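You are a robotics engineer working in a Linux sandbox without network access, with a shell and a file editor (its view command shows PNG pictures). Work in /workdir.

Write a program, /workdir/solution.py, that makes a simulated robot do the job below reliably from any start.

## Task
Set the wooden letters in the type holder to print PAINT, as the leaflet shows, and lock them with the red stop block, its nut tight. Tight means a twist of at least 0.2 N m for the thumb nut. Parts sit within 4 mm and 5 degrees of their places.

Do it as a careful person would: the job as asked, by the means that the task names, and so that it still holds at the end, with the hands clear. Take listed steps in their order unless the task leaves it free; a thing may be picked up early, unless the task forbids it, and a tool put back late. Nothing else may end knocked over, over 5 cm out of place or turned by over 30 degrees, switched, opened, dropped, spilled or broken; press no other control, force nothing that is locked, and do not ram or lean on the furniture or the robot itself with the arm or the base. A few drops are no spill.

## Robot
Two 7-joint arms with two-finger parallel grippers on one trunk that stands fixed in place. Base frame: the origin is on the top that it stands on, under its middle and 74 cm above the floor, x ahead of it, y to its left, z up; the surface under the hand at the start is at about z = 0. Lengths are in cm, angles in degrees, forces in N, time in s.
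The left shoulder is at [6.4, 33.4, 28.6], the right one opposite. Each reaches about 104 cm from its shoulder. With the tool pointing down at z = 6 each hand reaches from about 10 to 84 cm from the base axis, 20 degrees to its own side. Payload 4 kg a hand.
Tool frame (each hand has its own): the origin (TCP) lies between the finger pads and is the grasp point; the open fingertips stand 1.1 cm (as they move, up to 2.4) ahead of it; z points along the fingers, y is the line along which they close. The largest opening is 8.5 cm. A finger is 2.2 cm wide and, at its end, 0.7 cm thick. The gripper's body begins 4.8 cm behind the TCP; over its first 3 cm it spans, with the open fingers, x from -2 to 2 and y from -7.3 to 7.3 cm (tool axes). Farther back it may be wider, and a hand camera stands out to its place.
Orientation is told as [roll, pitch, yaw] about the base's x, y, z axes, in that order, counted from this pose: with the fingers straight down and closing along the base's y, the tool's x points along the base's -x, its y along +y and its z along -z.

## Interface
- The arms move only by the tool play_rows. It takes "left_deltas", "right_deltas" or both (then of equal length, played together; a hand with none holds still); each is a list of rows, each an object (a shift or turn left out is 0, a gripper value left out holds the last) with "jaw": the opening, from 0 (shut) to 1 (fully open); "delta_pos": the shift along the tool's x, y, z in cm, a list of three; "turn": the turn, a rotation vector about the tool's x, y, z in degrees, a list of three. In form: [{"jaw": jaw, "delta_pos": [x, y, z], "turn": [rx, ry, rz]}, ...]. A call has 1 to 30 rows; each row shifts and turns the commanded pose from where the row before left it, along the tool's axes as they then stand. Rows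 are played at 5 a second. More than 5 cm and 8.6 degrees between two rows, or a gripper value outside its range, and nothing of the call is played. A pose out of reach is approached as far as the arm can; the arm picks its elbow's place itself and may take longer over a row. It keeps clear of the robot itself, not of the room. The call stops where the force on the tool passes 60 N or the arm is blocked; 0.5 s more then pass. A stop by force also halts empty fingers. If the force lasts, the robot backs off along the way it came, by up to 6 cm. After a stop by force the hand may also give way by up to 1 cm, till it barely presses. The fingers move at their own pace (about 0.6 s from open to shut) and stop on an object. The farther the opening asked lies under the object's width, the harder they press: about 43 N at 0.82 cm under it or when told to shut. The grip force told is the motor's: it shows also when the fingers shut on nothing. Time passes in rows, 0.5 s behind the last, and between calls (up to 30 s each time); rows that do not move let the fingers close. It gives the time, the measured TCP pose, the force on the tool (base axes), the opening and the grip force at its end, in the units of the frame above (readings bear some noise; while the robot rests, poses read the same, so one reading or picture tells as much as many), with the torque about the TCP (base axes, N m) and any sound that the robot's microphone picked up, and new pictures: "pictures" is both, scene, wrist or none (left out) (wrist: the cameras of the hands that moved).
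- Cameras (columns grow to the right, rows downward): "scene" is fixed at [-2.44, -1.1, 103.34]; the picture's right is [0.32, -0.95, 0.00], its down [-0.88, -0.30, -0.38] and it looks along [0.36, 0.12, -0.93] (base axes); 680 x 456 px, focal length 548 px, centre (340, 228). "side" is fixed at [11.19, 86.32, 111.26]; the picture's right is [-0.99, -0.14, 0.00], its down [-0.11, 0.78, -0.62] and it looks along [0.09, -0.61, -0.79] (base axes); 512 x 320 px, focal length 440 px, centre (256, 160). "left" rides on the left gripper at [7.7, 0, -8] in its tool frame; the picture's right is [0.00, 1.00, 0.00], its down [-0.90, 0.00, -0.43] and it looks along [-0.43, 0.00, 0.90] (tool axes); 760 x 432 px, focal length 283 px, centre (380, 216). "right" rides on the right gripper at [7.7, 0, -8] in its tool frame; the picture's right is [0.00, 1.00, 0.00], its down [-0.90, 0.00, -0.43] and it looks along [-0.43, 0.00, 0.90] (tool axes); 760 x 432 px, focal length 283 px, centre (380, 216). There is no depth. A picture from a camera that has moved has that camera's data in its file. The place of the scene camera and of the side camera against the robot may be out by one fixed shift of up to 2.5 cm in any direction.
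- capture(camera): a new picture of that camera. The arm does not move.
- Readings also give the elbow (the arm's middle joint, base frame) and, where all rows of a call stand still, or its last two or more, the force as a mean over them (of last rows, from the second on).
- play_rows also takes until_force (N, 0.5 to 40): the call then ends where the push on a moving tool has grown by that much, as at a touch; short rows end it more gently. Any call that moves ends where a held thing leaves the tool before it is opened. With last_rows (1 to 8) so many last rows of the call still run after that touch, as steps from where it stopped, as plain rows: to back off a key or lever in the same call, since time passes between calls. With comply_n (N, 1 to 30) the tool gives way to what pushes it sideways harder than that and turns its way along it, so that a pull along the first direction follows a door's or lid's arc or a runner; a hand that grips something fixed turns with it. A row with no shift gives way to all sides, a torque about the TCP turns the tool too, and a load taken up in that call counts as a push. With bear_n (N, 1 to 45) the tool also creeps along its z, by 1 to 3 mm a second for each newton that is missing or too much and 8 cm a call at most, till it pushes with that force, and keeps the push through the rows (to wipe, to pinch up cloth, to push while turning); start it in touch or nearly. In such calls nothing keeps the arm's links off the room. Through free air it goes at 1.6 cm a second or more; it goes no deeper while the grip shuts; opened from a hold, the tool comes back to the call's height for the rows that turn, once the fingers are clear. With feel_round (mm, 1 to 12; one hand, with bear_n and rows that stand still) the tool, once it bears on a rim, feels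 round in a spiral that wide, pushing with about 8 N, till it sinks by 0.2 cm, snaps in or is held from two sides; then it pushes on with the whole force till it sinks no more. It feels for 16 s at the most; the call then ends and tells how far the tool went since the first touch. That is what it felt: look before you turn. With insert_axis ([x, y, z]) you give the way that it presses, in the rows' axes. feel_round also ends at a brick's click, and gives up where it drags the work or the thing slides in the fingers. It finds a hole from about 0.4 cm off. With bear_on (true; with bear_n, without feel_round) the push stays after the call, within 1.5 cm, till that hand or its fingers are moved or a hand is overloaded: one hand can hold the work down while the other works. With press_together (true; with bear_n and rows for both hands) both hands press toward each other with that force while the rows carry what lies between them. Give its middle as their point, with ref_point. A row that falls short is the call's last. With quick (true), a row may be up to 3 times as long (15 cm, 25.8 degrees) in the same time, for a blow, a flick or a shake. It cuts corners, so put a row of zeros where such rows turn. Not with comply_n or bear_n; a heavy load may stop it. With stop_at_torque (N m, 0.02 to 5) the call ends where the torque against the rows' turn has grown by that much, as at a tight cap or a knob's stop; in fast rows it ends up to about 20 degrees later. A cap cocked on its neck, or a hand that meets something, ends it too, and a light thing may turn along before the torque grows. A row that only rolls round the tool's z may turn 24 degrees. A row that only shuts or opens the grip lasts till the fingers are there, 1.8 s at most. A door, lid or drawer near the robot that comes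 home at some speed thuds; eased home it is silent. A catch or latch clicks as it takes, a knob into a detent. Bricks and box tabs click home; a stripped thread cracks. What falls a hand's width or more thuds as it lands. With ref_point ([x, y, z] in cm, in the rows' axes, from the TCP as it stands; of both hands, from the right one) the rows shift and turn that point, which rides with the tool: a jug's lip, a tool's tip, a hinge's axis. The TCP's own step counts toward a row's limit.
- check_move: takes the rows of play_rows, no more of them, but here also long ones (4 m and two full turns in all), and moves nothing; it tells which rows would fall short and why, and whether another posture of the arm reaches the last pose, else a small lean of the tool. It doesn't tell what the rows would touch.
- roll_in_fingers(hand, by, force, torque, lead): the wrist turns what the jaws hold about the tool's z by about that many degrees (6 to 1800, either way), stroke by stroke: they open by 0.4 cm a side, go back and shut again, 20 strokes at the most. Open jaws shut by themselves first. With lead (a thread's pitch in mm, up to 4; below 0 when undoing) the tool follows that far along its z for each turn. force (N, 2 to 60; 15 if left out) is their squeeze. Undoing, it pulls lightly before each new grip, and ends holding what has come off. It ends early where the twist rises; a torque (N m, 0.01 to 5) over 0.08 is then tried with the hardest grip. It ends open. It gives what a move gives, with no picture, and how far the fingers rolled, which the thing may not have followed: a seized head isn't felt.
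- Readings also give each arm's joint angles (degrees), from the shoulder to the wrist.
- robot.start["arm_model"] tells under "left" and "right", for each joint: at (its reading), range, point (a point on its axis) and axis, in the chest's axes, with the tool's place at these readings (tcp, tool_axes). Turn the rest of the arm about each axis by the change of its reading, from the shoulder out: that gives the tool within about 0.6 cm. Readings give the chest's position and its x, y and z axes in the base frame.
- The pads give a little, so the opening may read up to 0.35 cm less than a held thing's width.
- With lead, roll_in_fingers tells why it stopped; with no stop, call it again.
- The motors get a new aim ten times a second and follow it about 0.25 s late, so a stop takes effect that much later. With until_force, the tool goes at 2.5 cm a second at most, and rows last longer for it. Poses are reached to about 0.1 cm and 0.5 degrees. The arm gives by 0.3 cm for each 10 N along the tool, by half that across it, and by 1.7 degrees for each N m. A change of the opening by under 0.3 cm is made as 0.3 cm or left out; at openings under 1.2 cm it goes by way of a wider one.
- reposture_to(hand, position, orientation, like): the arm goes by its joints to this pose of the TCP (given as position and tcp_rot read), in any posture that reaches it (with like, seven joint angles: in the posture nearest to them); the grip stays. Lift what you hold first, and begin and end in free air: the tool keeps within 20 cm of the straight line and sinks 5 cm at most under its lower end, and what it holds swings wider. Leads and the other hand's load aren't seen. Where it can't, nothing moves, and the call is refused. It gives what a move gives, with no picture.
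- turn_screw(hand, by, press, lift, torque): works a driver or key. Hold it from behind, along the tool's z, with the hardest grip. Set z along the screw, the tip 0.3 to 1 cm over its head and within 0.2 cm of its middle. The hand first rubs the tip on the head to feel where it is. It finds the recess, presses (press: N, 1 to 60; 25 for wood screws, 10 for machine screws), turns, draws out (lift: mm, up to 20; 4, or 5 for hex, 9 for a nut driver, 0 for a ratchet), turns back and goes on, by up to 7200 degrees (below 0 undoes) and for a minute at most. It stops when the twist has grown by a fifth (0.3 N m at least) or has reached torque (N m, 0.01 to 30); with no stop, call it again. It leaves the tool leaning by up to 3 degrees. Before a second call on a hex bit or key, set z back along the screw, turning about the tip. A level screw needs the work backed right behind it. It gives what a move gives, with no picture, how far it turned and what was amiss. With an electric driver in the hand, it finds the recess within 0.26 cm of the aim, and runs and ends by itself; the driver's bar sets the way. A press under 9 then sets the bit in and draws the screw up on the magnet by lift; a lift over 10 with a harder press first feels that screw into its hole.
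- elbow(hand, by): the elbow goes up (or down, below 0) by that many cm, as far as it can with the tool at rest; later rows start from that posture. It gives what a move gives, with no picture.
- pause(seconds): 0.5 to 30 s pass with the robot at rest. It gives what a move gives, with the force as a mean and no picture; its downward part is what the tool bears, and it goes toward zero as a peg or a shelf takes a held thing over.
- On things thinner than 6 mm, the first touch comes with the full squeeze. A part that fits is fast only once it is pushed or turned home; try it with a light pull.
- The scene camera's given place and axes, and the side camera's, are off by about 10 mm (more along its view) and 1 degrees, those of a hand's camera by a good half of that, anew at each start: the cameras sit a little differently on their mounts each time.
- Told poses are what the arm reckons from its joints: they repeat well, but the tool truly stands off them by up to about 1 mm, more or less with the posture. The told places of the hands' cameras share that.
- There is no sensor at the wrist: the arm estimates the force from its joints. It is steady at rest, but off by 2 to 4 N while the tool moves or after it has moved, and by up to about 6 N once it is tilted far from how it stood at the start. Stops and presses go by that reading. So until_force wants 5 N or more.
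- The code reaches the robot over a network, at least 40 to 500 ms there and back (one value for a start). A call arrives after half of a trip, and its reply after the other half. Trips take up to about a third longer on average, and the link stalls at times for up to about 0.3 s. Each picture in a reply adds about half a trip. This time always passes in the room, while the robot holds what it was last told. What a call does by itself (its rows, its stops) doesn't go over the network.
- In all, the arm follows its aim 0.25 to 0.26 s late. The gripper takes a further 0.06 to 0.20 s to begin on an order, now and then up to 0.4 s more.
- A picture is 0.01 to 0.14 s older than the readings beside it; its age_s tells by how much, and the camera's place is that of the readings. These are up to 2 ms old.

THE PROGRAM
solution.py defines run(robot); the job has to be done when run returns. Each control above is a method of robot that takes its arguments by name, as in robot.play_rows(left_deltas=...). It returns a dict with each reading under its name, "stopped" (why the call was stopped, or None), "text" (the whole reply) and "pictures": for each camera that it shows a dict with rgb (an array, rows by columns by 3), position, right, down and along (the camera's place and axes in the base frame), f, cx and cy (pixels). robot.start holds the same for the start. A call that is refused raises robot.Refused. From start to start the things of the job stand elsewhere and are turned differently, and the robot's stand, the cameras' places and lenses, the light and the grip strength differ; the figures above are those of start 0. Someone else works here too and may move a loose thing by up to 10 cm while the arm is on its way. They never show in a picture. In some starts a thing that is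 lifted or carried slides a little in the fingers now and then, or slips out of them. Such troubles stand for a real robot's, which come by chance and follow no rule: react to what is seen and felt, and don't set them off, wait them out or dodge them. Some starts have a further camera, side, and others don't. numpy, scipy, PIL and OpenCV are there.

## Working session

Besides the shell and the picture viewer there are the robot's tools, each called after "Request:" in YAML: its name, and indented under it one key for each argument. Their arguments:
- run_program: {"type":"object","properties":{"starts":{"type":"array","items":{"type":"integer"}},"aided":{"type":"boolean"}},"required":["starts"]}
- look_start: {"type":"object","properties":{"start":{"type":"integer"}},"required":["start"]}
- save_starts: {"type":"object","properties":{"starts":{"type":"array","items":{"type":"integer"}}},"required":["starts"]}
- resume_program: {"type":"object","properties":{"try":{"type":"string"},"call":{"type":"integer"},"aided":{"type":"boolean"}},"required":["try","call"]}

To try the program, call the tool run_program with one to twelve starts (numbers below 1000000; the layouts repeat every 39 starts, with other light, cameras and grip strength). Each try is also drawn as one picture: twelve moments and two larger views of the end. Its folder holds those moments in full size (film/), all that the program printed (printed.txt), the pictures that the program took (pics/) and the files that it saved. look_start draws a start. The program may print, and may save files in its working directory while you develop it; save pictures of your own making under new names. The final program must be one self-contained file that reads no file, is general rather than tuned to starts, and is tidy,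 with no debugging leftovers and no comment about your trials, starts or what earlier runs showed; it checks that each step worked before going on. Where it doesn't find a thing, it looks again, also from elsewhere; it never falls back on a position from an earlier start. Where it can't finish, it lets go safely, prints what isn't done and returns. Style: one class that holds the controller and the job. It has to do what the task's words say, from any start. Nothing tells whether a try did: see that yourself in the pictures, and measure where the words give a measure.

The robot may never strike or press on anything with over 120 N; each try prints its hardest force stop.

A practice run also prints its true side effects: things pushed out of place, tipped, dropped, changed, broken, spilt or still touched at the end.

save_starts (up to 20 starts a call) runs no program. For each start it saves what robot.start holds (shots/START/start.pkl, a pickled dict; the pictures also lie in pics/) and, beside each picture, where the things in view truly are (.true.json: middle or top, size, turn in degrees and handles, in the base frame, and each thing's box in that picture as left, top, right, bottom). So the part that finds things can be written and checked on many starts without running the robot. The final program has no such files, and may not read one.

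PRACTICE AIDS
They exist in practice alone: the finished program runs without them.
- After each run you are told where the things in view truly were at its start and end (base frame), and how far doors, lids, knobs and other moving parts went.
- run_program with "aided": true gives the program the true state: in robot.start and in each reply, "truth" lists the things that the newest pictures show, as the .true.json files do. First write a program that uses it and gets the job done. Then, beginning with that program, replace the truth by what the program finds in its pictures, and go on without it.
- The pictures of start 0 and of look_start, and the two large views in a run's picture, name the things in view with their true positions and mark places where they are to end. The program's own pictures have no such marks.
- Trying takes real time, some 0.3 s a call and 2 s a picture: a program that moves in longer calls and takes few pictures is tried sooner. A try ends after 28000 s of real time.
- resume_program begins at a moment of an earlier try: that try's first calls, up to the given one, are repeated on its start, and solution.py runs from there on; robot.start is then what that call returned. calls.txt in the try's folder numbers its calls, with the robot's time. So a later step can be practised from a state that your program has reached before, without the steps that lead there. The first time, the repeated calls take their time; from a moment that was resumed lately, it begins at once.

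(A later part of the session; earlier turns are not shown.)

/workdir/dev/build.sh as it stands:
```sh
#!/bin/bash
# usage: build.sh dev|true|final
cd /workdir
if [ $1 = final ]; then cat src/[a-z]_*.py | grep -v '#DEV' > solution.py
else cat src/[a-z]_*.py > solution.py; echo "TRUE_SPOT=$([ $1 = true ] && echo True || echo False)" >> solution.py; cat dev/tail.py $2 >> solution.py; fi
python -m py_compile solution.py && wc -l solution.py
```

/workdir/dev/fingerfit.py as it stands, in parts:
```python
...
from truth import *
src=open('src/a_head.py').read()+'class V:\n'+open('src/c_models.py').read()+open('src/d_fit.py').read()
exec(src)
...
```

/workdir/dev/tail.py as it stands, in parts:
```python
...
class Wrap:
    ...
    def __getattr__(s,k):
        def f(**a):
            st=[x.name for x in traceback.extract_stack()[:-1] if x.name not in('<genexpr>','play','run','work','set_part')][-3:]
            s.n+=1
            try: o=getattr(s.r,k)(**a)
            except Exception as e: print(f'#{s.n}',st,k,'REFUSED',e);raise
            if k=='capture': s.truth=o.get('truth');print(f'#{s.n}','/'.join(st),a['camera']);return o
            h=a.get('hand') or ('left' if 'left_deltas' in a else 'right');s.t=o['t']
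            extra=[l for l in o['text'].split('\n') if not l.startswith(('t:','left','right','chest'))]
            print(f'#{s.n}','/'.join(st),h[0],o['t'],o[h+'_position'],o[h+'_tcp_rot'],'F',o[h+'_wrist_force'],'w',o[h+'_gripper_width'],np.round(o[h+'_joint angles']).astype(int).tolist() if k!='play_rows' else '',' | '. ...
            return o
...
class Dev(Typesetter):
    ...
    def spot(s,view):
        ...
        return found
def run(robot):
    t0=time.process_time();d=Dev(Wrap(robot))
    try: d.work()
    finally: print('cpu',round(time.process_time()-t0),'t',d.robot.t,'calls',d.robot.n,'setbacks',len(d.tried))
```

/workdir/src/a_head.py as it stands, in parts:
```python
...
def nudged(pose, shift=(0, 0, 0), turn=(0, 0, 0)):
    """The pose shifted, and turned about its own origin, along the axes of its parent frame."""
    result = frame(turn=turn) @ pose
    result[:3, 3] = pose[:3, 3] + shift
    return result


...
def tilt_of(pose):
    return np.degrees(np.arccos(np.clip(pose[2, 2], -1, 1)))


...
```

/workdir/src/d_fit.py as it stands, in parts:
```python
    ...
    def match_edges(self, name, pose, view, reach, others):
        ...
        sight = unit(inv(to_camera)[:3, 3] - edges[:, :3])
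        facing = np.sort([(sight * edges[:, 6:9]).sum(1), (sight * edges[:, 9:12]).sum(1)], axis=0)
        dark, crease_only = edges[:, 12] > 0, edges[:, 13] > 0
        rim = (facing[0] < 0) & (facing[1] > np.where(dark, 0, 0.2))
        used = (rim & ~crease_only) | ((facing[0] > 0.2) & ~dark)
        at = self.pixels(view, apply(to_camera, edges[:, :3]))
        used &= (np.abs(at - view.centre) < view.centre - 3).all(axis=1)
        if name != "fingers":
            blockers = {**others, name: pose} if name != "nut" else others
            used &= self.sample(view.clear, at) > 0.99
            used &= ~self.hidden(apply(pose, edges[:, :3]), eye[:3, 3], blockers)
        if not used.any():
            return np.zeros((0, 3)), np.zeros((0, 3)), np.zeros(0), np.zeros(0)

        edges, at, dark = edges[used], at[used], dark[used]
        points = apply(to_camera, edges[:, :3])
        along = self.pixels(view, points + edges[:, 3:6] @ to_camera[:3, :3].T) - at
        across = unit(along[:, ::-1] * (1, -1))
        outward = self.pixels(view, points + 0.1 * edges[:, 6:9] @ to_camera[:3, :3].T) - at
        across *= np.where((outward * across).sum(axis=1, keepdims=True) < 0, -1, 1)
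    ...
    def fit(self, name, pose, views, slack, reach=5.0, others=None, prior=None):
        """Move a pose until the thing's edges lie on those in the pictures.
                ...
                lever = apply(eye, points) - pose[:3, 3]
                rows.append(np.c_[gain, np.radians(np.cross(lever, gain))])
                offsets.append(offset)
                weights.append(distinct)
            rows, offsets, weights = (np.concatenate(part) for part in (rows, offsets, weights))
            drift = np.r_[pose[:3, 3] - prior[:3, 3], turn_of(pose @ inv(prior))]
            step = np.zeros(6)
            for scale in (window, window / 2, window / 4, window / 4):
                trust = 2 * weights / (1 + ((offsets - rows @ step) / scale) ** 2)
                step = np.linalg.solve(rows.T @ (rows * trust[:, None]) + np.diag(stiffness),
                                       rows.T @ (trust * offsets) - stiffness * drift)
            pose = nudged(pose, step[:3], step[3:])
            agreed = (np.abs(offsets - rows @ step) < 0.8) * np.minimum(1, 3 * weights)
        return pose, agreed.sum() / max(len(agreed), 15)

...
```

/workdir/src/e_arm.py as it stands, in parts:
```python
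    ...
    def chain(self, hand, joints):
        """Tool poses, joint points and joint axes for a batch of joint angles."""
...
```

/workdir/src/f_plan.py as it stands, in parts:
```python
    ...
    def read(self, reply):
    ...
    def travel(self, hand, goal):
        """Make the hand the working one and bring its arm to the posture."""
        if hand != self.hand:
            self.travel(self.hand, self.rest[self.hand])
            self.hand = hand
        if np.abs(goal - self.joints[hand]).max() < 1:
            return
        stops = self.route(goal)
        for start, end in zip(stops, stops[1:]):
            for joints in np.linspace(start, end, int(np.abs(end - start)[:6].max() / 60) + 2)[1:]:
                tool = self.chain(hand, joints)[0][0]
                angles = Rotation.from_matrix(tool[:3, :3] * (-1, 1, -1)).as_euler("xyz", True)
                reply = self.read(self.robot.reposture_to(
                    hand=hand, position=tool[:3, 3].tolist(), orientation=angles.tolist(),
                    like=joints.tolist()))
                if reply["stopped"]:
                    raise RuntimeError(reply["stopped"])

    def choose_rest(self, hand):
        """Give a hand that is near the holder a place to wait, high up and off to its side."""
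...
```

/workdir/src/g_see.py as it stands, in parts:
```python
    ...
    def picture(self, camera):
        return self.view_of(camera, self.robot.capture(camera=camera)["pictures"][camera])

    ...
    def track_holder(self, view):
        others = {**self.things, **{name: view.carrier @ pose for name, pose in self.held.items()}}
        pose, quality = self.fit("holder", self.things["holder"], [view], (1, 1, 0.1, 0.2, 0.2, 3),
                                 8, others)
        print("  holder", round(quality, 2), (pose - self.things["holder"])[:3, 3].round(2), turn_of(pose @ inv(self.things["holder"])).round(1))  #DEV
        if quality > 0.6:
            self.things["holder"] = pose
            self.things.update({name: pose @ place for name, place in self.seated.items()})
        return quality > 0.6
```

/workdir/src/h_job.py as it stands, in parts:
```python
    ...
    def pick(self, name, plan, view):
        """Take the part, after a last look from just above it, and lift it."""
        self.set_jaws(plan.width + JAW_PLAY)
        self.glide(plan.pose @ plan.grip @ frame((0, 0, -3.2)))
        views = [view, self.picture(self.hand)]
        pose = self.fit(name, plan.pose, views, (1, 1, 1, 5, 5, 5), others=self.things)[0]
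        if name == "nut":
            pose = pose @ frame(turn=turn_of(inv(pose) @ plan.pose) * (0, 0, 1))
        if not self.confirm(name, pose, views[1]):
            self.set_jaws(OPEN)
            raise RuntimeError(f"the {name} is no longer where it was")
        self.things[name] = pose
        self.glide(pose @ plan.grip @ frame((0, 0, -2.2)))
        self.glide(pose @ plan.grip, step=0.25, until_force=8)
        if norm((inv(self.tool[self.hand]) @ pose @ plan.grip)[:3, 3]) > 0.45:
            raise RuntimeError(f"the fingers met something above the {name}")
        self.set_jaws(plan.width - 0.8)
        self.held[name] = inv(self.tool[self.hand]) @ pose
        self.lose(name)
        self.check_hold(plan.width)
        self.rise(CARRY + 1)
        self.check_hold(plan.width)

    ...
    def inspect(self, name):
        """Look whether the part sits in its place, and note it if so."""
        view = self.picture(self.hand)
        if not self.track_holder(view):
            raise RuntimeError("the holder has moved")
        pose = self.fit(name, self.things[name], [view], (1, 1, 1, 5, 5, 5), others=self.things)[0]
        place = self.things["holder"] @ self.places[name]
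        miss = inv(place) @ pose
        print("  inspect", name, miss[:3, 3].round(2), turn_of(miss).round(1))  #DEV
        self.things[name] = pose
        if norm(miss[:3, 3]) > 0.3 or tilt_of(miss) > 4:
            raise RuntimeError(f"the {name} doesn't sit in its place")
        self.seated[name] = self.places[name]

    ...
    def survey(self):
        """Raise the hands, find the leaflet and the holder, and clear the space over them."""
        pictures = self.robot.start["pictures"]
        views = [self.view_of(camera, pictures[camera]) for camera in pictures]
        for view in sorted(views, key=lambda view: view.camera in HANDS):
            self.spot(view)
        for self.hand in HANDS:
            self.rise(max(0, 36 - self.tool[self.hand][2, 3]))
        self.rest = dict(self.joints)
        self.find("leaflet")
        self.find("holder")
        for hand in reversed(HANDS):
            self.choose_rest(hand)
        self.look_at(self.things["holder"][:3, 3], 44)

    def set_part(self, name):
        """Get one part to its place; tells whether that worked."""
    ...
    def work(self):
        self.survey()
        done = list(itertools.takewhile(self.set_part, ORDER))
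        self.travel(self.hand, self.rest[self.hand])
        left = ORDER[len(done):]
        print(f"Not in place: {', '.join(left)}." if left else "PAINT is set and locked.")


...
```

View /workdir/tmp/a.png

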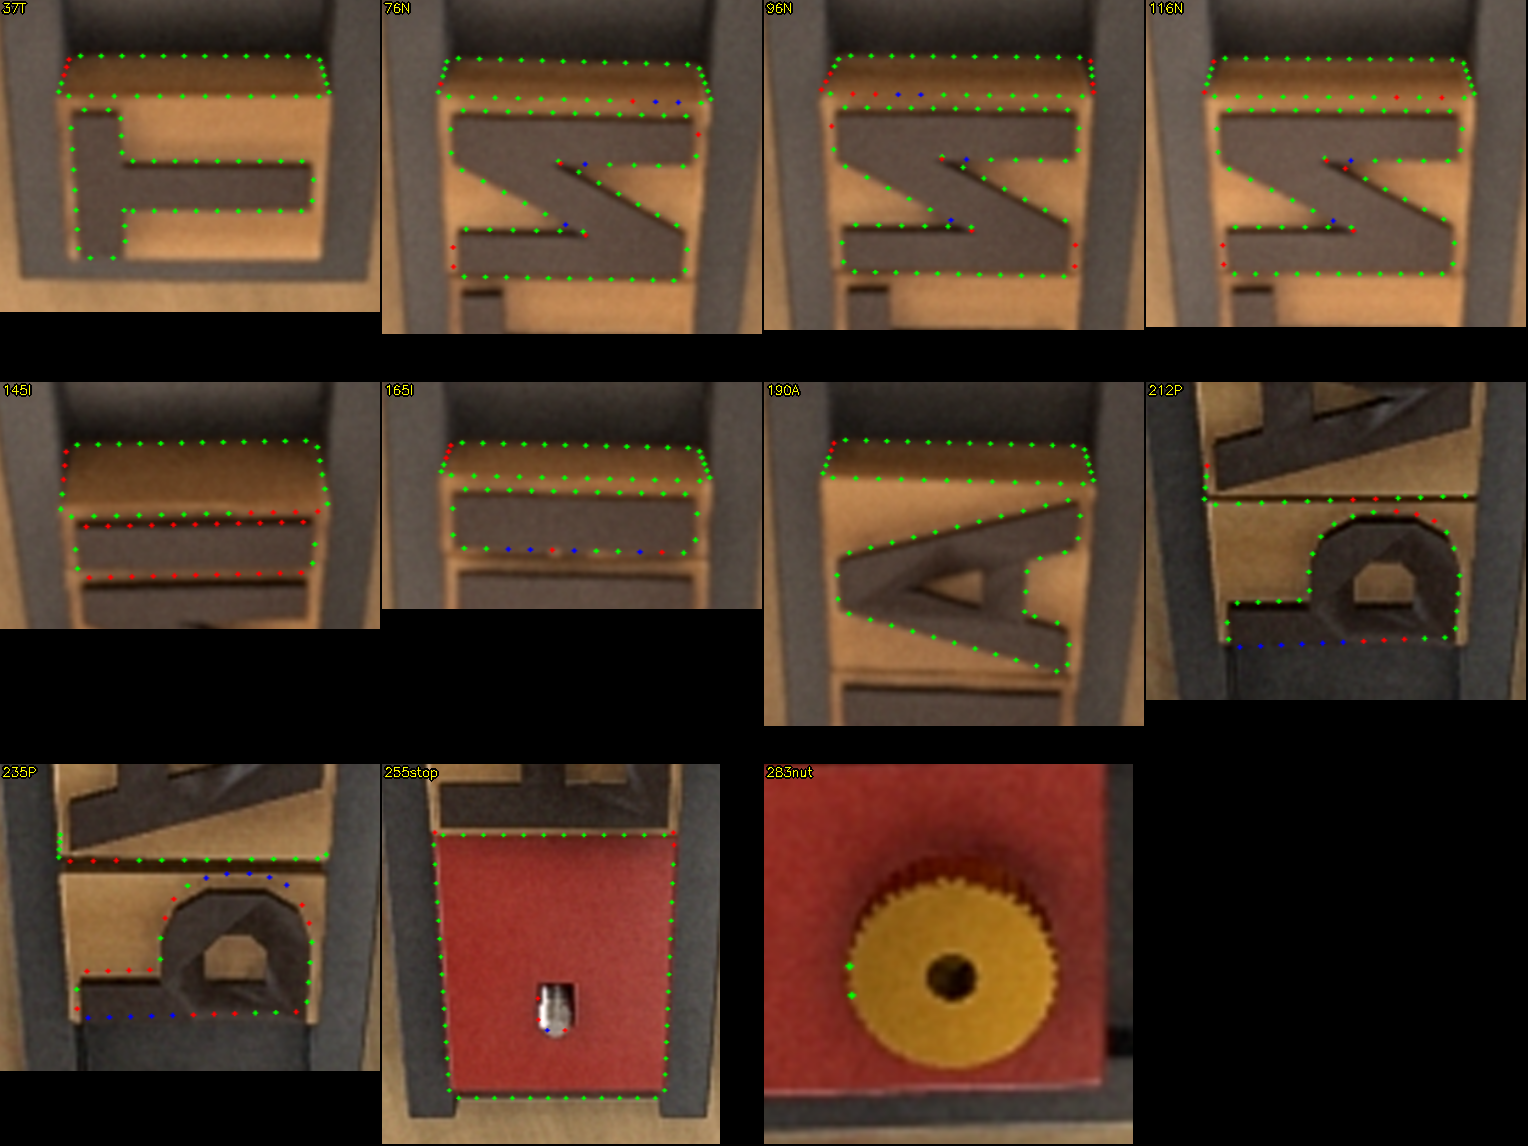

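```bash
cd /workdir && sed 's/<module>\///; s/_run_code\///' runs/008_start0/printed.txt | cut -c1-170 | sed -n '178,192p;266,281p;298,311p;324,338p'
python - <<'E'
import re
def sub(f,a,b):
    s=open('src/'+f).read();assert a in s,(f,a);open('src/'+f,'w').write(s.replace(a,b))
sub('d_fit.py','''            blockers = {**others, name: pose} if name != "nut" else others
''','''            blockers = {**others, name: pose}
            if name == "nut":
                del blockers[name]
''')
sub('d_fit.py','trust = 2 * weights /','trust = 0.5 * weights /')
sub('h_job.py','''        pose = self.fit(name, self.things[name], [view], (1, 1, 1, 5, 5, 5), others=self.things)[0]''','''        pose = self.fit(name, self.things[name], [view], (0.5, 0.5, 0.03, 0.3, 0.3, 1), others=self.things)[0]''')
sub('h_job.py','''            self.choose_rest(hand)
''','''            self.choose_rest(hand)
            self.spot(self.picture(hand))
        self.spot(self.picture("scene"))
''')
sub('h_job.py','''        if name == "nut":
            pose = pose @''','''        if tilt_of(pose) < 3.5:
            level = nudged(pose, turn=np.degrees(np.cross(pose[:3, 2], (0, 0, 1))))
            pose = self.fit(name, level, views, (1, 1, 1, 0, 0, 5), 3, self.things)[0]
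        if name == "nut":
            pose = pose @''')
sub('g_see.py','quality > 0.6','quality > 0.45')
sub('f_plan.py','np.abs(goal - self.joints[hand]).max() < 1:','norm(self.chain(hand, goal)[0][0] - self.tool[hand]) < 0.2:')
E
cat > dev/sub.py <<'E'
def sub(f,a,b,n=1):
    f=f if '/' in f else 'src/'+f
    s=open(f).read();assert a in s,(f,a);assert n==0 or s.count(a)==n,(f,a,s.count(a));open(f,'w').write(s.replace(a,b))
E
python - <<'E'
exec(open('dev/sub.py').read())
sub('dev/tail.py','''def run(robot):
    t0=time.process_time();d=Dev(Wrap(robot))
    try: d.work()
    finally: print('cpu',round(time.process_time()-t0),'t',d.robot.t,'calls',d.robot.n,'setbacks',len(d.tried))''','''def run(robot):
    import io,contextlib
    t0=time.process_time();d=Dev(Wrap(robot));b=io.StringIO()
    try:
        with contextlib.redirect_stdout(b): d.work()
    finally:
        L=b.getvalue();open('log.txt','w').write(L)
        print(' | '.join(l.replace('Setback: the ','')[:60] for l in L.split('\\n') if l and l[0] not in '# ')[-600:],'cpu',round(time.process_time()-t0))''')
sub('dev/tail.py',"'<genexpr>',","'<genexpr>','<module>','_run_code',")
E
dev/build.sh true
```

```text
#134 insert/glide l 220.5 [35.11, 5.9, 4.75] [0.7, -11.8, 75.5] F [-0.3, 1.7, 1.4] w 4.84  
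#135 insert/glide l 221.7 [35.11, 5.86, 4.74] [0.6, -11.8, 75.6] F [1.3, 0.2, -0.1] w 4.84  stopped in row 3 (left hand): touch
#136 insert/glide l 224.4 [35.13, 5.86, 4.76] [0.9, -12.2, 75.0] F [-0.6, 3.5, -1.5] w 4.84  
#137 insert/glide l 225.3 [35.12, 5.84, 4.74] [0.8, -12.3, 75.0] F [-0.7, 3.6, 0.7] w 4.84  
#138 insert/glide l 226.6 [35.04, 5.89, 4.69] [0.7, -11.9, 75.0] F [1.4, 2.3, 1.4] w 4.84  stopped in row 3 (left hand): touch
#139 insert/glide l 229.3 [35.04, 5.94, 4.59] [1.4, -12.0, 75.4] F [-1.9, 3.5, -1.4] w 4.84  
#140 insert/glide l 230.2 [35.02, 5.96, 4.57] [0.8, -11.9, 75.2] F [-2.2, 2.8, 0.7] w 4.84  
#141 insert/glide l 231.9 [35.01, 5.91, 4.19] [0.9, -12.0, 75.3] F [1.8, 1.9, 1.8] w 4.84  stopped in row 4 (left hand): touch
#142 insert/glide l 234.8 [35.18, 6.59, 4.21] [1.1, -11.8, 75.2] F [-2.1, -2.1, 0.7] w 4.84  
#143 insert/release/set_jaws l 236.3 [35.19, 6.59, 4.21] [1.1, -11.8, 75.3] F [1.6, -0.7, 0.9] w 5.8  
#144 release/withdraw/glide l 237.9 [35.03, 5.24, 11.12] [1.0, -11.7, 75.3] F [1.4, 1.1, -1.9] w 5.8  
#145 inspect/picture left
  holder 0.93 [0.14 0.37 0.07] [-0.  -0.  -0.1]
  inspect I [0.51 0.04 0.1 ] [ 1.4 -5.2 -0.6]
Setback: the I doesn't sit in its place
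#204 lower/aim/picture right
  held P 0.78 [0.12 0.04 0.02] [-0.1  0.9  0.3]
  holder 0.98 [ 0.11 -0.12 -0.1 ] [-0.1  0.   0.2]
#205 insert/lower/glide r 333.6 [33.64, 0.9, 5.39] [0.5, -0.7, -103.5] F [-0.8, 0.7, 0.7] w 4.8  
#206 lower/aim/picture right
  held P 0.6 [0.28 0.01 0.17] [ 0.1  7.4 -0.2]
  holder 1.0 [ 0.02 -0.04 -0.03] [-0.   0.  -0.1]
#207 insert/glide r 335.1 [33.65, 1.0, 5.31] [-0.1, -8.4, -104.1] F [0.1, 3.1, -1.2] w 4.8  
#208 insert/glide r 337.8 [33.62, 1.1, 4.15] [0.0, -8.4, -104.0] F [0.0, 0.3, 1.7] w 4.8  stopped in row 9 (right hand): touch
#209 insert/glide r 340.3 [33.84, 1.68, 4.22] [0.3, -8.2, -104.1] F [-2.4, -2.2, 2.1] w 4.8  
#210 insert/release/set_jaws r 341.5 [33.93, 1.7, 4.22] [0.1, -7.8, -104.1] F [-1.1, -0.6, 1.2] w 5.68  
#211 release/withdraw/glide r 343.2 [34.06, 2.73, 11.21] [0.1, -7.8, -104.0] F [0.2, 0.0, -0.2] w 5.68  
#212 inspect/picture right
  holder 1.0 [-0.02  0.05 -0.  ] [-0.  0. -0.]
  inspect P [-0.12 -0.19  0.17] [-5.5  2.9 -0.4]
Setback: the P doesn't sit in its place
#226 lower/aim/picture right
  held P 0.58 [ 0.53  0.   -0.03] [-0.   9.6  0. ]
  holder 0.95 [-0.    0.    0.01] [ 0. -0.  0.]
#227 insert/glide r 361.1 [33.6, 0.73, 5.53] [-0.1, -3.9, -103.8] F [-0.7, -0.7, -0.2] w 4.8  
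#228 insert/glide r 362.8 [33.57, 0.73, 5.04] [-0.1, -3.8, -103.8] F [0.5, -0.1, -0.7] w 4.8  stopped in row 5 (right hand): touch
#229 insert/glide r 365.5 [33.59, 0.69, 5.05] [-0.2, -3.7, -103.8] F [-0.8, 0.4, -1.8] w 4.8  
#230 insert/glide r 366.4 [33.59, 0.67, 4.94] [-0.1, -3.8, -103.8] F [0.8, 1.5, -0.2] w 4.8  
#231 insert/glide r 368.4 [33.64, 0.78, 4.44] [-0.6, -4.0, -103.8] F [-0.9, 1.5, -0.2] w 4.8  stopped in row 6 (right hand): touch
#232 insert/glide r 371.1 [33.78, 1.49, 4.46] [-0.3, -3.8, -103.4] F [-0.7, -1.0, -0.5] w 4.8  
#233 insert/release/set_jaws r 372.4 [33.78, 1.49, 4.46] [-0.3, -3.8, -103.4] F [-0.3, -1.2, -0.8] w 5.68  
#234 release/withdraw/glide r 374.1 [33.91, 1.86, 11.51] [-0.2, -3.7, -103.4] F [2.4, -0.5, -1.3] w 5.68  
#235 inspect/picture right
  holder 1.0 [-0.01  0.03 -0.01] [-0.   0.  -0.1]
  inspect P [-0.03  0.04  0.07] [0.9 0.5 0.4]
#247 lower/aim/picture right
  held stop 0.97 [-0.03  0.06  0.03] [ 0.4 -0.8  0.1]
  holder 1.0 [-0.02  0.    0.01] [ 0.  -0.   0.1]
#248 insert/lower/glide r 394.0 [32.6, -3.16, 6.94] [0.3, 0.3, -103.9] F [0.5, 0.5, 0.2] w 4.8  
#249 lower/aim/picture right
  held stop 1.0 [ 0.04 -0.01 -0.04] [ 0.1  0.3 -0.1]
  holder 1.0 [ 0.03 -0.01  0.01] [-0.   0.  -0.1]
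#250 insert/glide r 395.2 [32.65, -3.17, 6.85] [0.4, 0.4, -104.0] F [0.5, 0.2, 0.5] w 4.8  
#251 insert/glide r 400.2 [32.61, -3.3, 4.04] [0.5, 0.1, -104.3] F [-0.3, 0.7, 1.7] w 4.8  stopped in row 20 (right hand): touch
#252 insert/glide r 402.1 [32.67, -2.95, 4.08] [0.4, -0.1, -104.3] F [-0.4, -2.2, -1.6] w 4.8  
#253 insert/release/set_jaws r 403.4 [32.74, -2.8, 4.05] [0.2, 0.0, -104.2] F [0.0, 0.3, -0.6] w 5.76  
#254 release/withdraw/glide r 405.1 [32.71, -2.87, 11.04] [0.2, 0.1, -104.2] F [-0.2, 1.3, 0.6] w 5.72  
#255 inspect/picture right
  holder 1.0 [-0.01 -0.02 -0.03] [ 0. -0.  0.]
  inspect stop [ 0.12 -0.02  0.15] [ 0.3 -2.9  0.1]
1097 solution.py
```

Request:
run_program:
  starts: [2,3,5,8,21,23]
  aided: true

```text
start 2: the program ran to its end; ended at 808 s after 327 calls; force stops 1, the hardest at 60 N; side effects: none; picture: runs/009_start2/film.png
truly, at the start (base frame, cm): type holder middle [32.9, -6.5, 1.7], turned -73.0 degrees; letter t block middle [31.2, 29.6, 1.8], turned 69.0 degrees; letter n block middle [23.5, 37.4, 1.2], turned 125.0 degrees; letter i block middle [45.0, 10.4, 1.6], turned 57.0 degrees; letter a block middle [24.0, 13.7, 1.5], turned 16.0 degrees; letter p block middle [47.4, 1.8, 1.2], turned -36.0 degrees; stop block middle [40.5, -44.7, 0.9], turned -138.0 degrees; thumb nut middle [45.3, -20.3, 0.7], turned 94.0 degrees; letter e block middle [39.4, 23.1, 1.8], turned -93.0 degrees; letter board middle [35.0, 21.5, 0.3], turned -90.0 degrees; poster type leaflet middle [61.5, -8.3, 13.3], turned -89.0 degrees; letter l block middle [30.5, 18.9, 1.8], turned -92.0 degrees; stop block board middle [35.0, -32.5, 0.3], turned -90.0 degrees
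truly, at the end (base frame, cm): type holder middle [37.6, 1.6, 1.7], turned -42.0 degrees; letter t block middle [30.6, 7.8, 2.1], turned -42.0 degrees; letter n block middle [33.3, 5.5, 2.1], turned 138.0 degrees; letter i block middle [35.2, 3.8, 2.1], turned 138.0 degrees; letter a block middle [37.3, 1.9, 2.1], turned -42.0 degrees; letter p block middle [40.0, -0.5, 2.1], turned -42.0 degrees; stop block middle [43.4, -3.6, 1.8], turned -42.0 degrees; thumb nut middle [44.2, -4.2, 3.4], turned 108.0 degrees; purple painting shirt middle [37.0, 64.1, 0.6], its own corners (two of the hem, then the upper outer ends) [[20.3, 41.0, 0.8], [53.6, 41.0, 0.3], [62.2, 75.5, 0.3], [11.8, 75.5, 0.8]], the middle of its top edge [37.0, 84.4, 0.6], 100% lying open; orange painting shirt middle [33.0, 64.1, 0.2], its own corners (two of the hem, then the upper outer ends) [[16.3, 41.0, 0.2], [49.7, 41.0, 0.2], [58.2, 75.6, 0.2], [7.8, 75.6, 0.3]], the middle of its top edge [33.0, 84.4, 0.2], 100% lying open; stop block board middle [34.8, -32.5, 0.3], turned -91.0 degrees; letter e block middle [39.3, 24.9, 1.8], turned -96.0 degrees; letter board middle [34.8, 23.7, 0.3], turned -93.0 degrees
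Setback: stopped (left hand): the held thing left the tool;  | Setback: stopped (left hand): the held thing left the tool;  | nut doesn't sit in its place | nut isn't properly in the fingers | Setback: stopped (right hand): the held thing left the tool; | Setback: stopped (right hand): the held thing left the tool; | Setback: stopped (right hand): the held thing left the tool; | nut isn't properly in the fingers | nut didn't come tight | Setback: stopped (right hand): the held thing left the tool; | nut isn't properly in the fingers | Not in place: nut. cpu 108

start 3: the program ran to its end; ended at 192 s after 100 calls; force stops 0; side effects: none; picture: runs/009_start3/film.png
truly, at the start (base frame, cm): type holder middle [23.6, -2.1, 1.7], turned -105.0 degrees; letter t block middle [4.5, 17.9, 1.2], turned 164.0 degrees; letter n block middle [46.5, 37.6, 1.2], turned 155.0 degrees; letter i block middle [40.7, 30.9, 1.2], turned 115.0 degrees; letter a block middle [6.6, -8.0, 1.2], turned -59.0 degrees; letter p block middle [20.5, 36.0, 1.8], turned -169.0 degrees; stop block middle [33.4, -39.3, 0.9], turned 7.0 degrees; thumb nut middle [13.3, -15.1, 0.7], turned -130.0 degrees; poster type leaflet middle [49.8, 0.4, 13.3], turned -92.0 degrees; stop block board middle [24.8, -25.1, 0.3], turned -78.0 degrees; letter e block middle [29.4, 28.1, 1.8], turned -93.0 degrees; letter board middle [25.0, 26.5, 0.3], turned -90.0 degrees; letter l block middle [20.5, 23.9, 1.8], turned -92.0 degrees
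truly, at the end (base frame, cm): type holder middle [23.6, -2.1, 1.7], turned -105.0 degrees; letter t block middle [26.0, 6.9, 2.1], turned -105.0 degrees; letter n block middle [25.1, 3.4, 2.1], turned 75.0 degrees; letter i block middle [24.4, 0.9, 2.1], turned 75.0 degrees; letter a block middle [23.7, -1.8, 2.1], turned -105.0 degrees; letter p block middle [20.5, 36.0, 1.8], turned -169.0 degrees; stop block middle [33.4, -39.3, 0.9], turned 7.0 degrees; thumb nut middle [13.3, -15.1, 0.7], turned -130.0 degrees; purple painting shirt middle [27.0, 69.1, 0.6], its own corners (two of the hem, then the upper outer ends) [[10.3, 46.0, 0.8], [43.6, 46.0, 0.3], [52.1, 80.5, 0.3], [1.8, 80.5, 0.8]], the middle of its top edge [27.0, 89.4, 0.6], 100% lying open; letter e block middle [29.4, 28.1, 1.8], turned -93.0 degrees; orange painting shirt middle [23.0, 69.1, 0.2], its own corners (two of the hem, then the upper outer ends) [[6.3, 46.0, 0.2], [39.6, 46.0, 0.2], [48.2, 80.6, 0.2], [-2.3, 80.6, 0.3]], the middle of its top edge [23.0, 89.4, 0.2], 100% lying open; letter board middle [25.0, 26.5, 0.3], turned -90.0 degrees
Setback: there is no free way for the arm | Setback: there is no free way for the arm | Setback: there is no free way for the arm | Setback: there is no free way for the arm | Setback: there is no free way for the arm | Setback: there is no free way for the arm | Setback: there is no free way for the arm | Setback: there is no free way for the arm | Setback: there is no free way for the arm | Setback: there is no free way for the arm | Not in place: P, stop, nut. cpu 16

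start 5: the program ran to its end; ended at 160 s after 68 calls; force stops 0; side effects: none; picture: runs/009_start5/film.png
truly, at the start (base frame, cm): type holder middle [22.5, -3.1, 1.7], turned -74.0 degrees; letter t block middle [25.4, 43.1, 1.2], turned 3.0 degrees; letter n block middle [35.3, 37.9, 1.6], turned -36.0 degrees; letter i block middle [19.0, 40.2, 0.8], turned -145.0 degrees; letter a block middle [27.7, 19.8, 1.8], turned -7.0 degrees; letter p block middle [9.5, 12.1, 1.2], turned 14.0 degrees; stop block middle [35.1, 7.2, 0.9], turned -96.0 degrees; thumb nut middle [23.5, -43.1, 0.7], turned 128.0 degrees; poster type leaflet middle [51.4, -0.5, 13.3], turned -91.0 degrees; purple painting shirt middle [27.0, 69.1, 0.6], its own corners (two of the hem, then the upper outer ends) [[10.3, 46.0, 0.8], [43.6, 46.0, 0.3], [52.1, 80.5, 0.3], [1.8, 80.5, 0.8]], the middle of its top edge [27.0, 89.4, 0.6], 100% lying open; orange painting shirt middle [23.0, 69.1, 0.2], its own corners (two of the hem, then the upper outer ends) [[6.3, 46.0, 0.2], [39.6, 46.0, 0.2], [48.2, 80.6, 0.2], [-2.3, 80.6, 0.3]], the middle of its top edge [23.0, 89.4, 0.2], 100% lying open; stop block board middle [25.3, -26.5, 0.3], turned -92.0 degrees; letter e block middle [29.4, 28.1, 1.8], turned -93.0 degrees; letter l block middle [20.5, 23.9, 1.8], turned -92.0 degrees; letter board middle [25.0, 26.5, 0.3], turned -90.0 degrees
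truly, at the end (base frame, cm): type holder middle [22.5, -3.1, 1.7], turned -74.0 degrees; letter t block middle [20.1, 5.9, 2.1], turned -74.0 degrees; letter n block middle [20.9, 2.4, 2.1], turned -74.0 degrees; letter i block middle [19.0, 40.2, 0.8], turned -145.0 degrees; letter a block middle [27.7, 19.8, 1.8], turned -7.0 degrees; letter p block middle [9.5, 12.1, 1.2], turned 14.0 degrees; stop block middle [35.1, 7.2, 0.9], turned -96.0 degrees; thumb nut middle [23.5, -43.1, 0.7], turned 128.0 degrees; purple painting shirt middle [27.0, 69.1, 0.6], its own corners (two of the hem, then the upper outer ends) [[10.3, 46.0, 0.8], [43.6, 46.0, 0.3], [52.1, 80.5, 0.3], [1.8, 80.5, 0.8]], the middle of its top edge [27.0, 89.4, 0.6], 100% lying open; orange painting shirt middle [23.0, 69.1, 0.2], its own corners (two of the hem, then the upper outer ends) [[6.3, 46.0, 0.2], [39.6, 46.0, 0.2], [48.2, 80.6, 0.2], [-2.3, 80.6, 0.3]], the middle of its top edge [23.0, 89.4, 0.2], 100% lying open; stop block board middle [25.3, -26.5, 0.3], turned -92.0 degrees
N isn't properly in the fingers | Setback: there is no way to grip the I | Setback: there is no way to grip the I | Setback: there is no way to grip the I | Setback: there is no way to grip the I | Setback: there is no way to grip the I | Setback: there is no way to grip the I | Setback: there is no way to grip the I | Setback: there is no way to grip the I | Setback: there is no way to grip the I | Setback: there is no way to grip the I | Not in place: I, A, P, stop, nut. cpu 47

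start 8: the program ran to its end; ended at 1056 s after 429 calls; force stops 0; side effects: type board was pushed out of place; picture: runs/009_start8/film.png
truly, at the start (base frame, cm): type holder middle [33.8, -4.2, 1.7], turned -87.0 degrees; letter t block middle [15.8, 9.7, 1.2], turned 65.0 degrees; letter n block middle [49.4, 27.2, 1.2], turned 137.0 degrees; letter i block middle [43.9, 8.3, 0.8], turned 82.0 degrees; letter a block middle [23.2, 0.8, 1.2], turned 72.0 degrees; letter p block middle [20.0, 23.2, 1.2], turned -141.0 degrees; stop block middle [39.4, -31.5, 1.5], turned 113.0 degrees; thumb nut middle [25.3, -22.2, 0.7], turned 153.0 degrees; poster type leaflet middle [59.1, -8.7, 13.3], turned -88.0 degrees; letter e block middle [39.4, 23.1, 1.8], turned -93.0 degrees; letter l block middle [30.5, 18.9, 1.8], turned -92.0 degrees; letter board middle [35.0, 21.5, 0.3], turned -90.0 degrees; stop block board middle [34.9, -34.3, 0.3], turned -84.0 degrees
truly, at the end (base frame, cm): type holder middle [51.1, -42.3, 1.7], turned -61.0 degrees; letter t block middle [46.7, -34.1, 2.1], turned -61.0 degrees; letter n block middle [48.4, -37.2, 2.1], turned 119.0 degrees; letter i block middle [49.6, -39.5, 2.1], turned -61.0 degrees; letter a block middle [50.9, -41.9, 2.1], turned -61.0 degrees; letter p block middle [52.6, -45.1, 2.1], turned -61.0 degrees; stop block middle [54.8, -49.2, 1.8], turned -61.0 degrees; thumb nut middle [55.3, -50.0, 3.4], turned -141.0 degrees; purple painting shirt middle [36.9, 64.4, 0.7], its own corners (two of the hem, then the upper outer ends) [[20.5, 42.2, 0.7], [52.8, 41.2, 0.2], [62.1, 75.5, 0.3], [11.8, 75.5, 0.8]], the middle of its top edge [37.0, 84.4, 0.6], 100% lying open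; orange painting shirt middle [32.9, 64.6, 0.3], its own corners (two of the hem, then the upper outer ends) [[17.4, 41.9, 0.2], [48.6, 41.4, 0.2], [58.2, 75.6, 0.2], [7.7, 75.6, 0.3]], the middle of its top edge [33.0, 84.4, 0.2], 100% lying open; stop block board middle [34.6, -35.8, 0.3], turned -88.0 degrees; letter board middle [34.4, 34.3, 0.3], turned -90.0 degrees; letter e block middle [38.7, 31.2, 1.8], turned -101.0 degrees; letter l block middle [29.9, 27.9, 1.8], turned -95.0 degrees
I could not be approached | I could not be approached | I doesn't go into the channel | nut doesn't sit in its place | nut isn't properly in the fingers | holder could not be measured | nut didn't come tight | Setback: stopped (right hand): the held thing left the tool; | Setback: stopped (right hand): the held thing left the tool; | nut doesn't sit in its place | Setback: stopped (right hand): the held thing left the tool; | PAINT is set and locked. cpu 110

start 21: the program ran to its end; ended at 261 s after 156 calls; force stops 0; side effects: none; picture: runs/009_start21/film.png
truly, at the start (base frame, cm): type holder middle [50.3, 27.2, 1.7], turned -132.0 degrees; letter t block middle [76.0, 52.7, 1.8], turned 179.0 degrees; letter n block middle [42.7, 42.5, 1.2], turned -130.0 degrees; letter i block middle [85.3, 53.6, 1.2], turned 97.0 degrees; letter a block middle [55.0, 69.4, 1.2], turned -39.0 degrees; letter p block middle [64.2, 37.5, 1.8], turned 96.0 degrees; stop block middle [21.8, 31.6, 0.9], turned -91.0 degrees; thumb nut middle [31.8, 34.5, 0.7], turned -71.0 degrees; letter l block middle [63.2, 48.4, 1.8], turned -137.0 degrees; letter board middle [68.2, 47.0, 0.3], turned -135.0 degrees; letter e block middle [72.5, 45.0, 1.8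], turned -138.0 degrees; stop block board middle [31.3, 10.7, 0.3], turned -156.0 degrees
truly, at the end (base frame, cm): type holder middle [50.4, 27.2, 1.7], turned -132.0 degrees; letter t block middle [56.6, 34.1, 2.1], turned -132.0 degrees; letter n block middle [54.2, 31.4, 2.1], turned -132.0 degrees; letter i block middle [52.4, 29.5, 2.1], turned 48.0 degrees; letter a block middle [50.6, 27.5, 2.1], turned -132.0 degrees; letter p block middle [48.2, 24.8, 2.1], turned -132.0 degrees; stop block middle [21.8, 31.6, 0.9], turned -91.0 degrees; thumb nut middle [31.8, 34.5, 0.7], turned -71.0 degrees; letter l block middle [63.2, 48.4, 1.8], turned -137.0 degrees
P doesn't go into the channel | Setback: there is no free way for the arm | Setback: there is no free way for the arm | Setback: there is no free way for the arm | Setback: there is no free way for the arm | Setback: there is no free way for the arm | Setback: there is no free way for the arm | Setback: there is no free way for the arm | Setback: there is no free way for the arm | Setback: there is no free way for the arm | Setback: there is no free way for the arm | Not in place: stop, nut. cpu 23

start 23: the program crashed; ended at 122 s after 57 calls; force stops 0; side effects: none; picture: runs/009_start23/film.png
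truly, at the start (base frame, cm): type holder middle [22.4, -4.6, 1.7], turned -90.0 degrees; letter t block middle [32.1, 34.9, 1.8], turned -98.0 degrees; letter n block middle [5.7, 15.1, 1.2], turned 35.0 degrees; letter i block middle [18.0, 37.9, 1.8], turned 84.0 degrees; letter a block middle [35.2, -6.0, 1.2], turned 180.0 degrees; letter p block middle [43.4, 25.5, 1.2], turned 134.0 degrees; stop block middle [9.9, 4.1, 0.9], turned -24.0 degrees; thumb nut middle [21.6, -21.5, 1.0], turned 88.0 degrees; letter e block middle [29.4, 28.1, 1.8], turned -93.0 degrees; poster type leaflet middle [50.7, -2.9, 13.3], turned -91.0 degrees; letter board middle [25.0, 26.5, 0.3], turned -90.0 degrees; letter l block middle [20.5, 23.9, 1.8], turned -92.0 degrees; stop block board middle [27.1, -28.8, 0.3], turned -81.0 degrees
truly, at the end (base frame, cm): type holder middle [22.4, -4.6, 1.7], turned -90.0 degrees; letter t block middle [22.4, 4.7, 2.1], turned -90.0 degrees; letter n block middle [22.4, 1.1, 2.1], turned 90.0 degrees; letter i block middle [18.0, 37.9, 1.8], turned 84.0 degrees; letter a block middle [35.2, -6.0, 1.2], turned 180.0 degrees; letter p block middle [43.4, 25.5, 1.2], turned 134.0 degrees; stop block middle [9.9, 4.1, 0.9], turned -24.0 degrees; letter l block middle [20.5, 23.9, 1.8], turned -92.0 degrees; letter board middle [25.0, 26.5, 0.3], turned -90.0 degrees; letter e block middle [29.4, 28.1, 1.8], turned -93.0 degrees; orange painting shirt middle [23.0, 69.1, 0.2], its own corners (two of the hem, then the upper outer ends) [[6.3, 46.0, 0.2], [39.6, 46.0, 0.2], [48.2, 80.6, 0.2], [-2.3, 80.6, 0.3]], the middle of its top edge [23.0, 89.4, 0.2], 100% lying open; purple painting shirt middle [27.0, 69.1, 0.6], its own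 corners (two of the hem, then the upper outer ends) [[10.3, 46.0, 0.8], [43.6, 46.0, 0.3], [52.1, 80.5, 0.3], [1.8, 80.5, 0.8]], the middle of its top edge [27.0, 89.4, 0.6], 100% lying open
Setback: there is no free way for the arm | Setback: there is no free way for the arm | Setback: there is no free way for the arm | Setback: there is no free way for the arm | Setback: there is no free way for the arm | Setback: there is no free way for the arm | Setback: there is no free way for the arm | Setback: there is no free way for the arm | Setback: there is no free way for the arm | Setback: there is no free way for the arm cpu 28
Traceback (most recent call last):
  File "solution.py", line 1094, in run
    with contextlib.redirect_stdout(b): d.work()
                                        ~~~~~~^^
  File "solution.py", line 1034, in work
    self.travel(self.hand, self.rest[self.hand])
    ~~~~~~~~~~~^^^^^^^^^^^^^^^^^^^^^^^^^^^^^^^^^
  File "solution.py", line 605, in travel
    stops = self.route(goal)
  File "solution.py", line 562, in route
    raise RuntimeError("there is no free way for the arm")
RuntimeError: there is no free way for the arm
```

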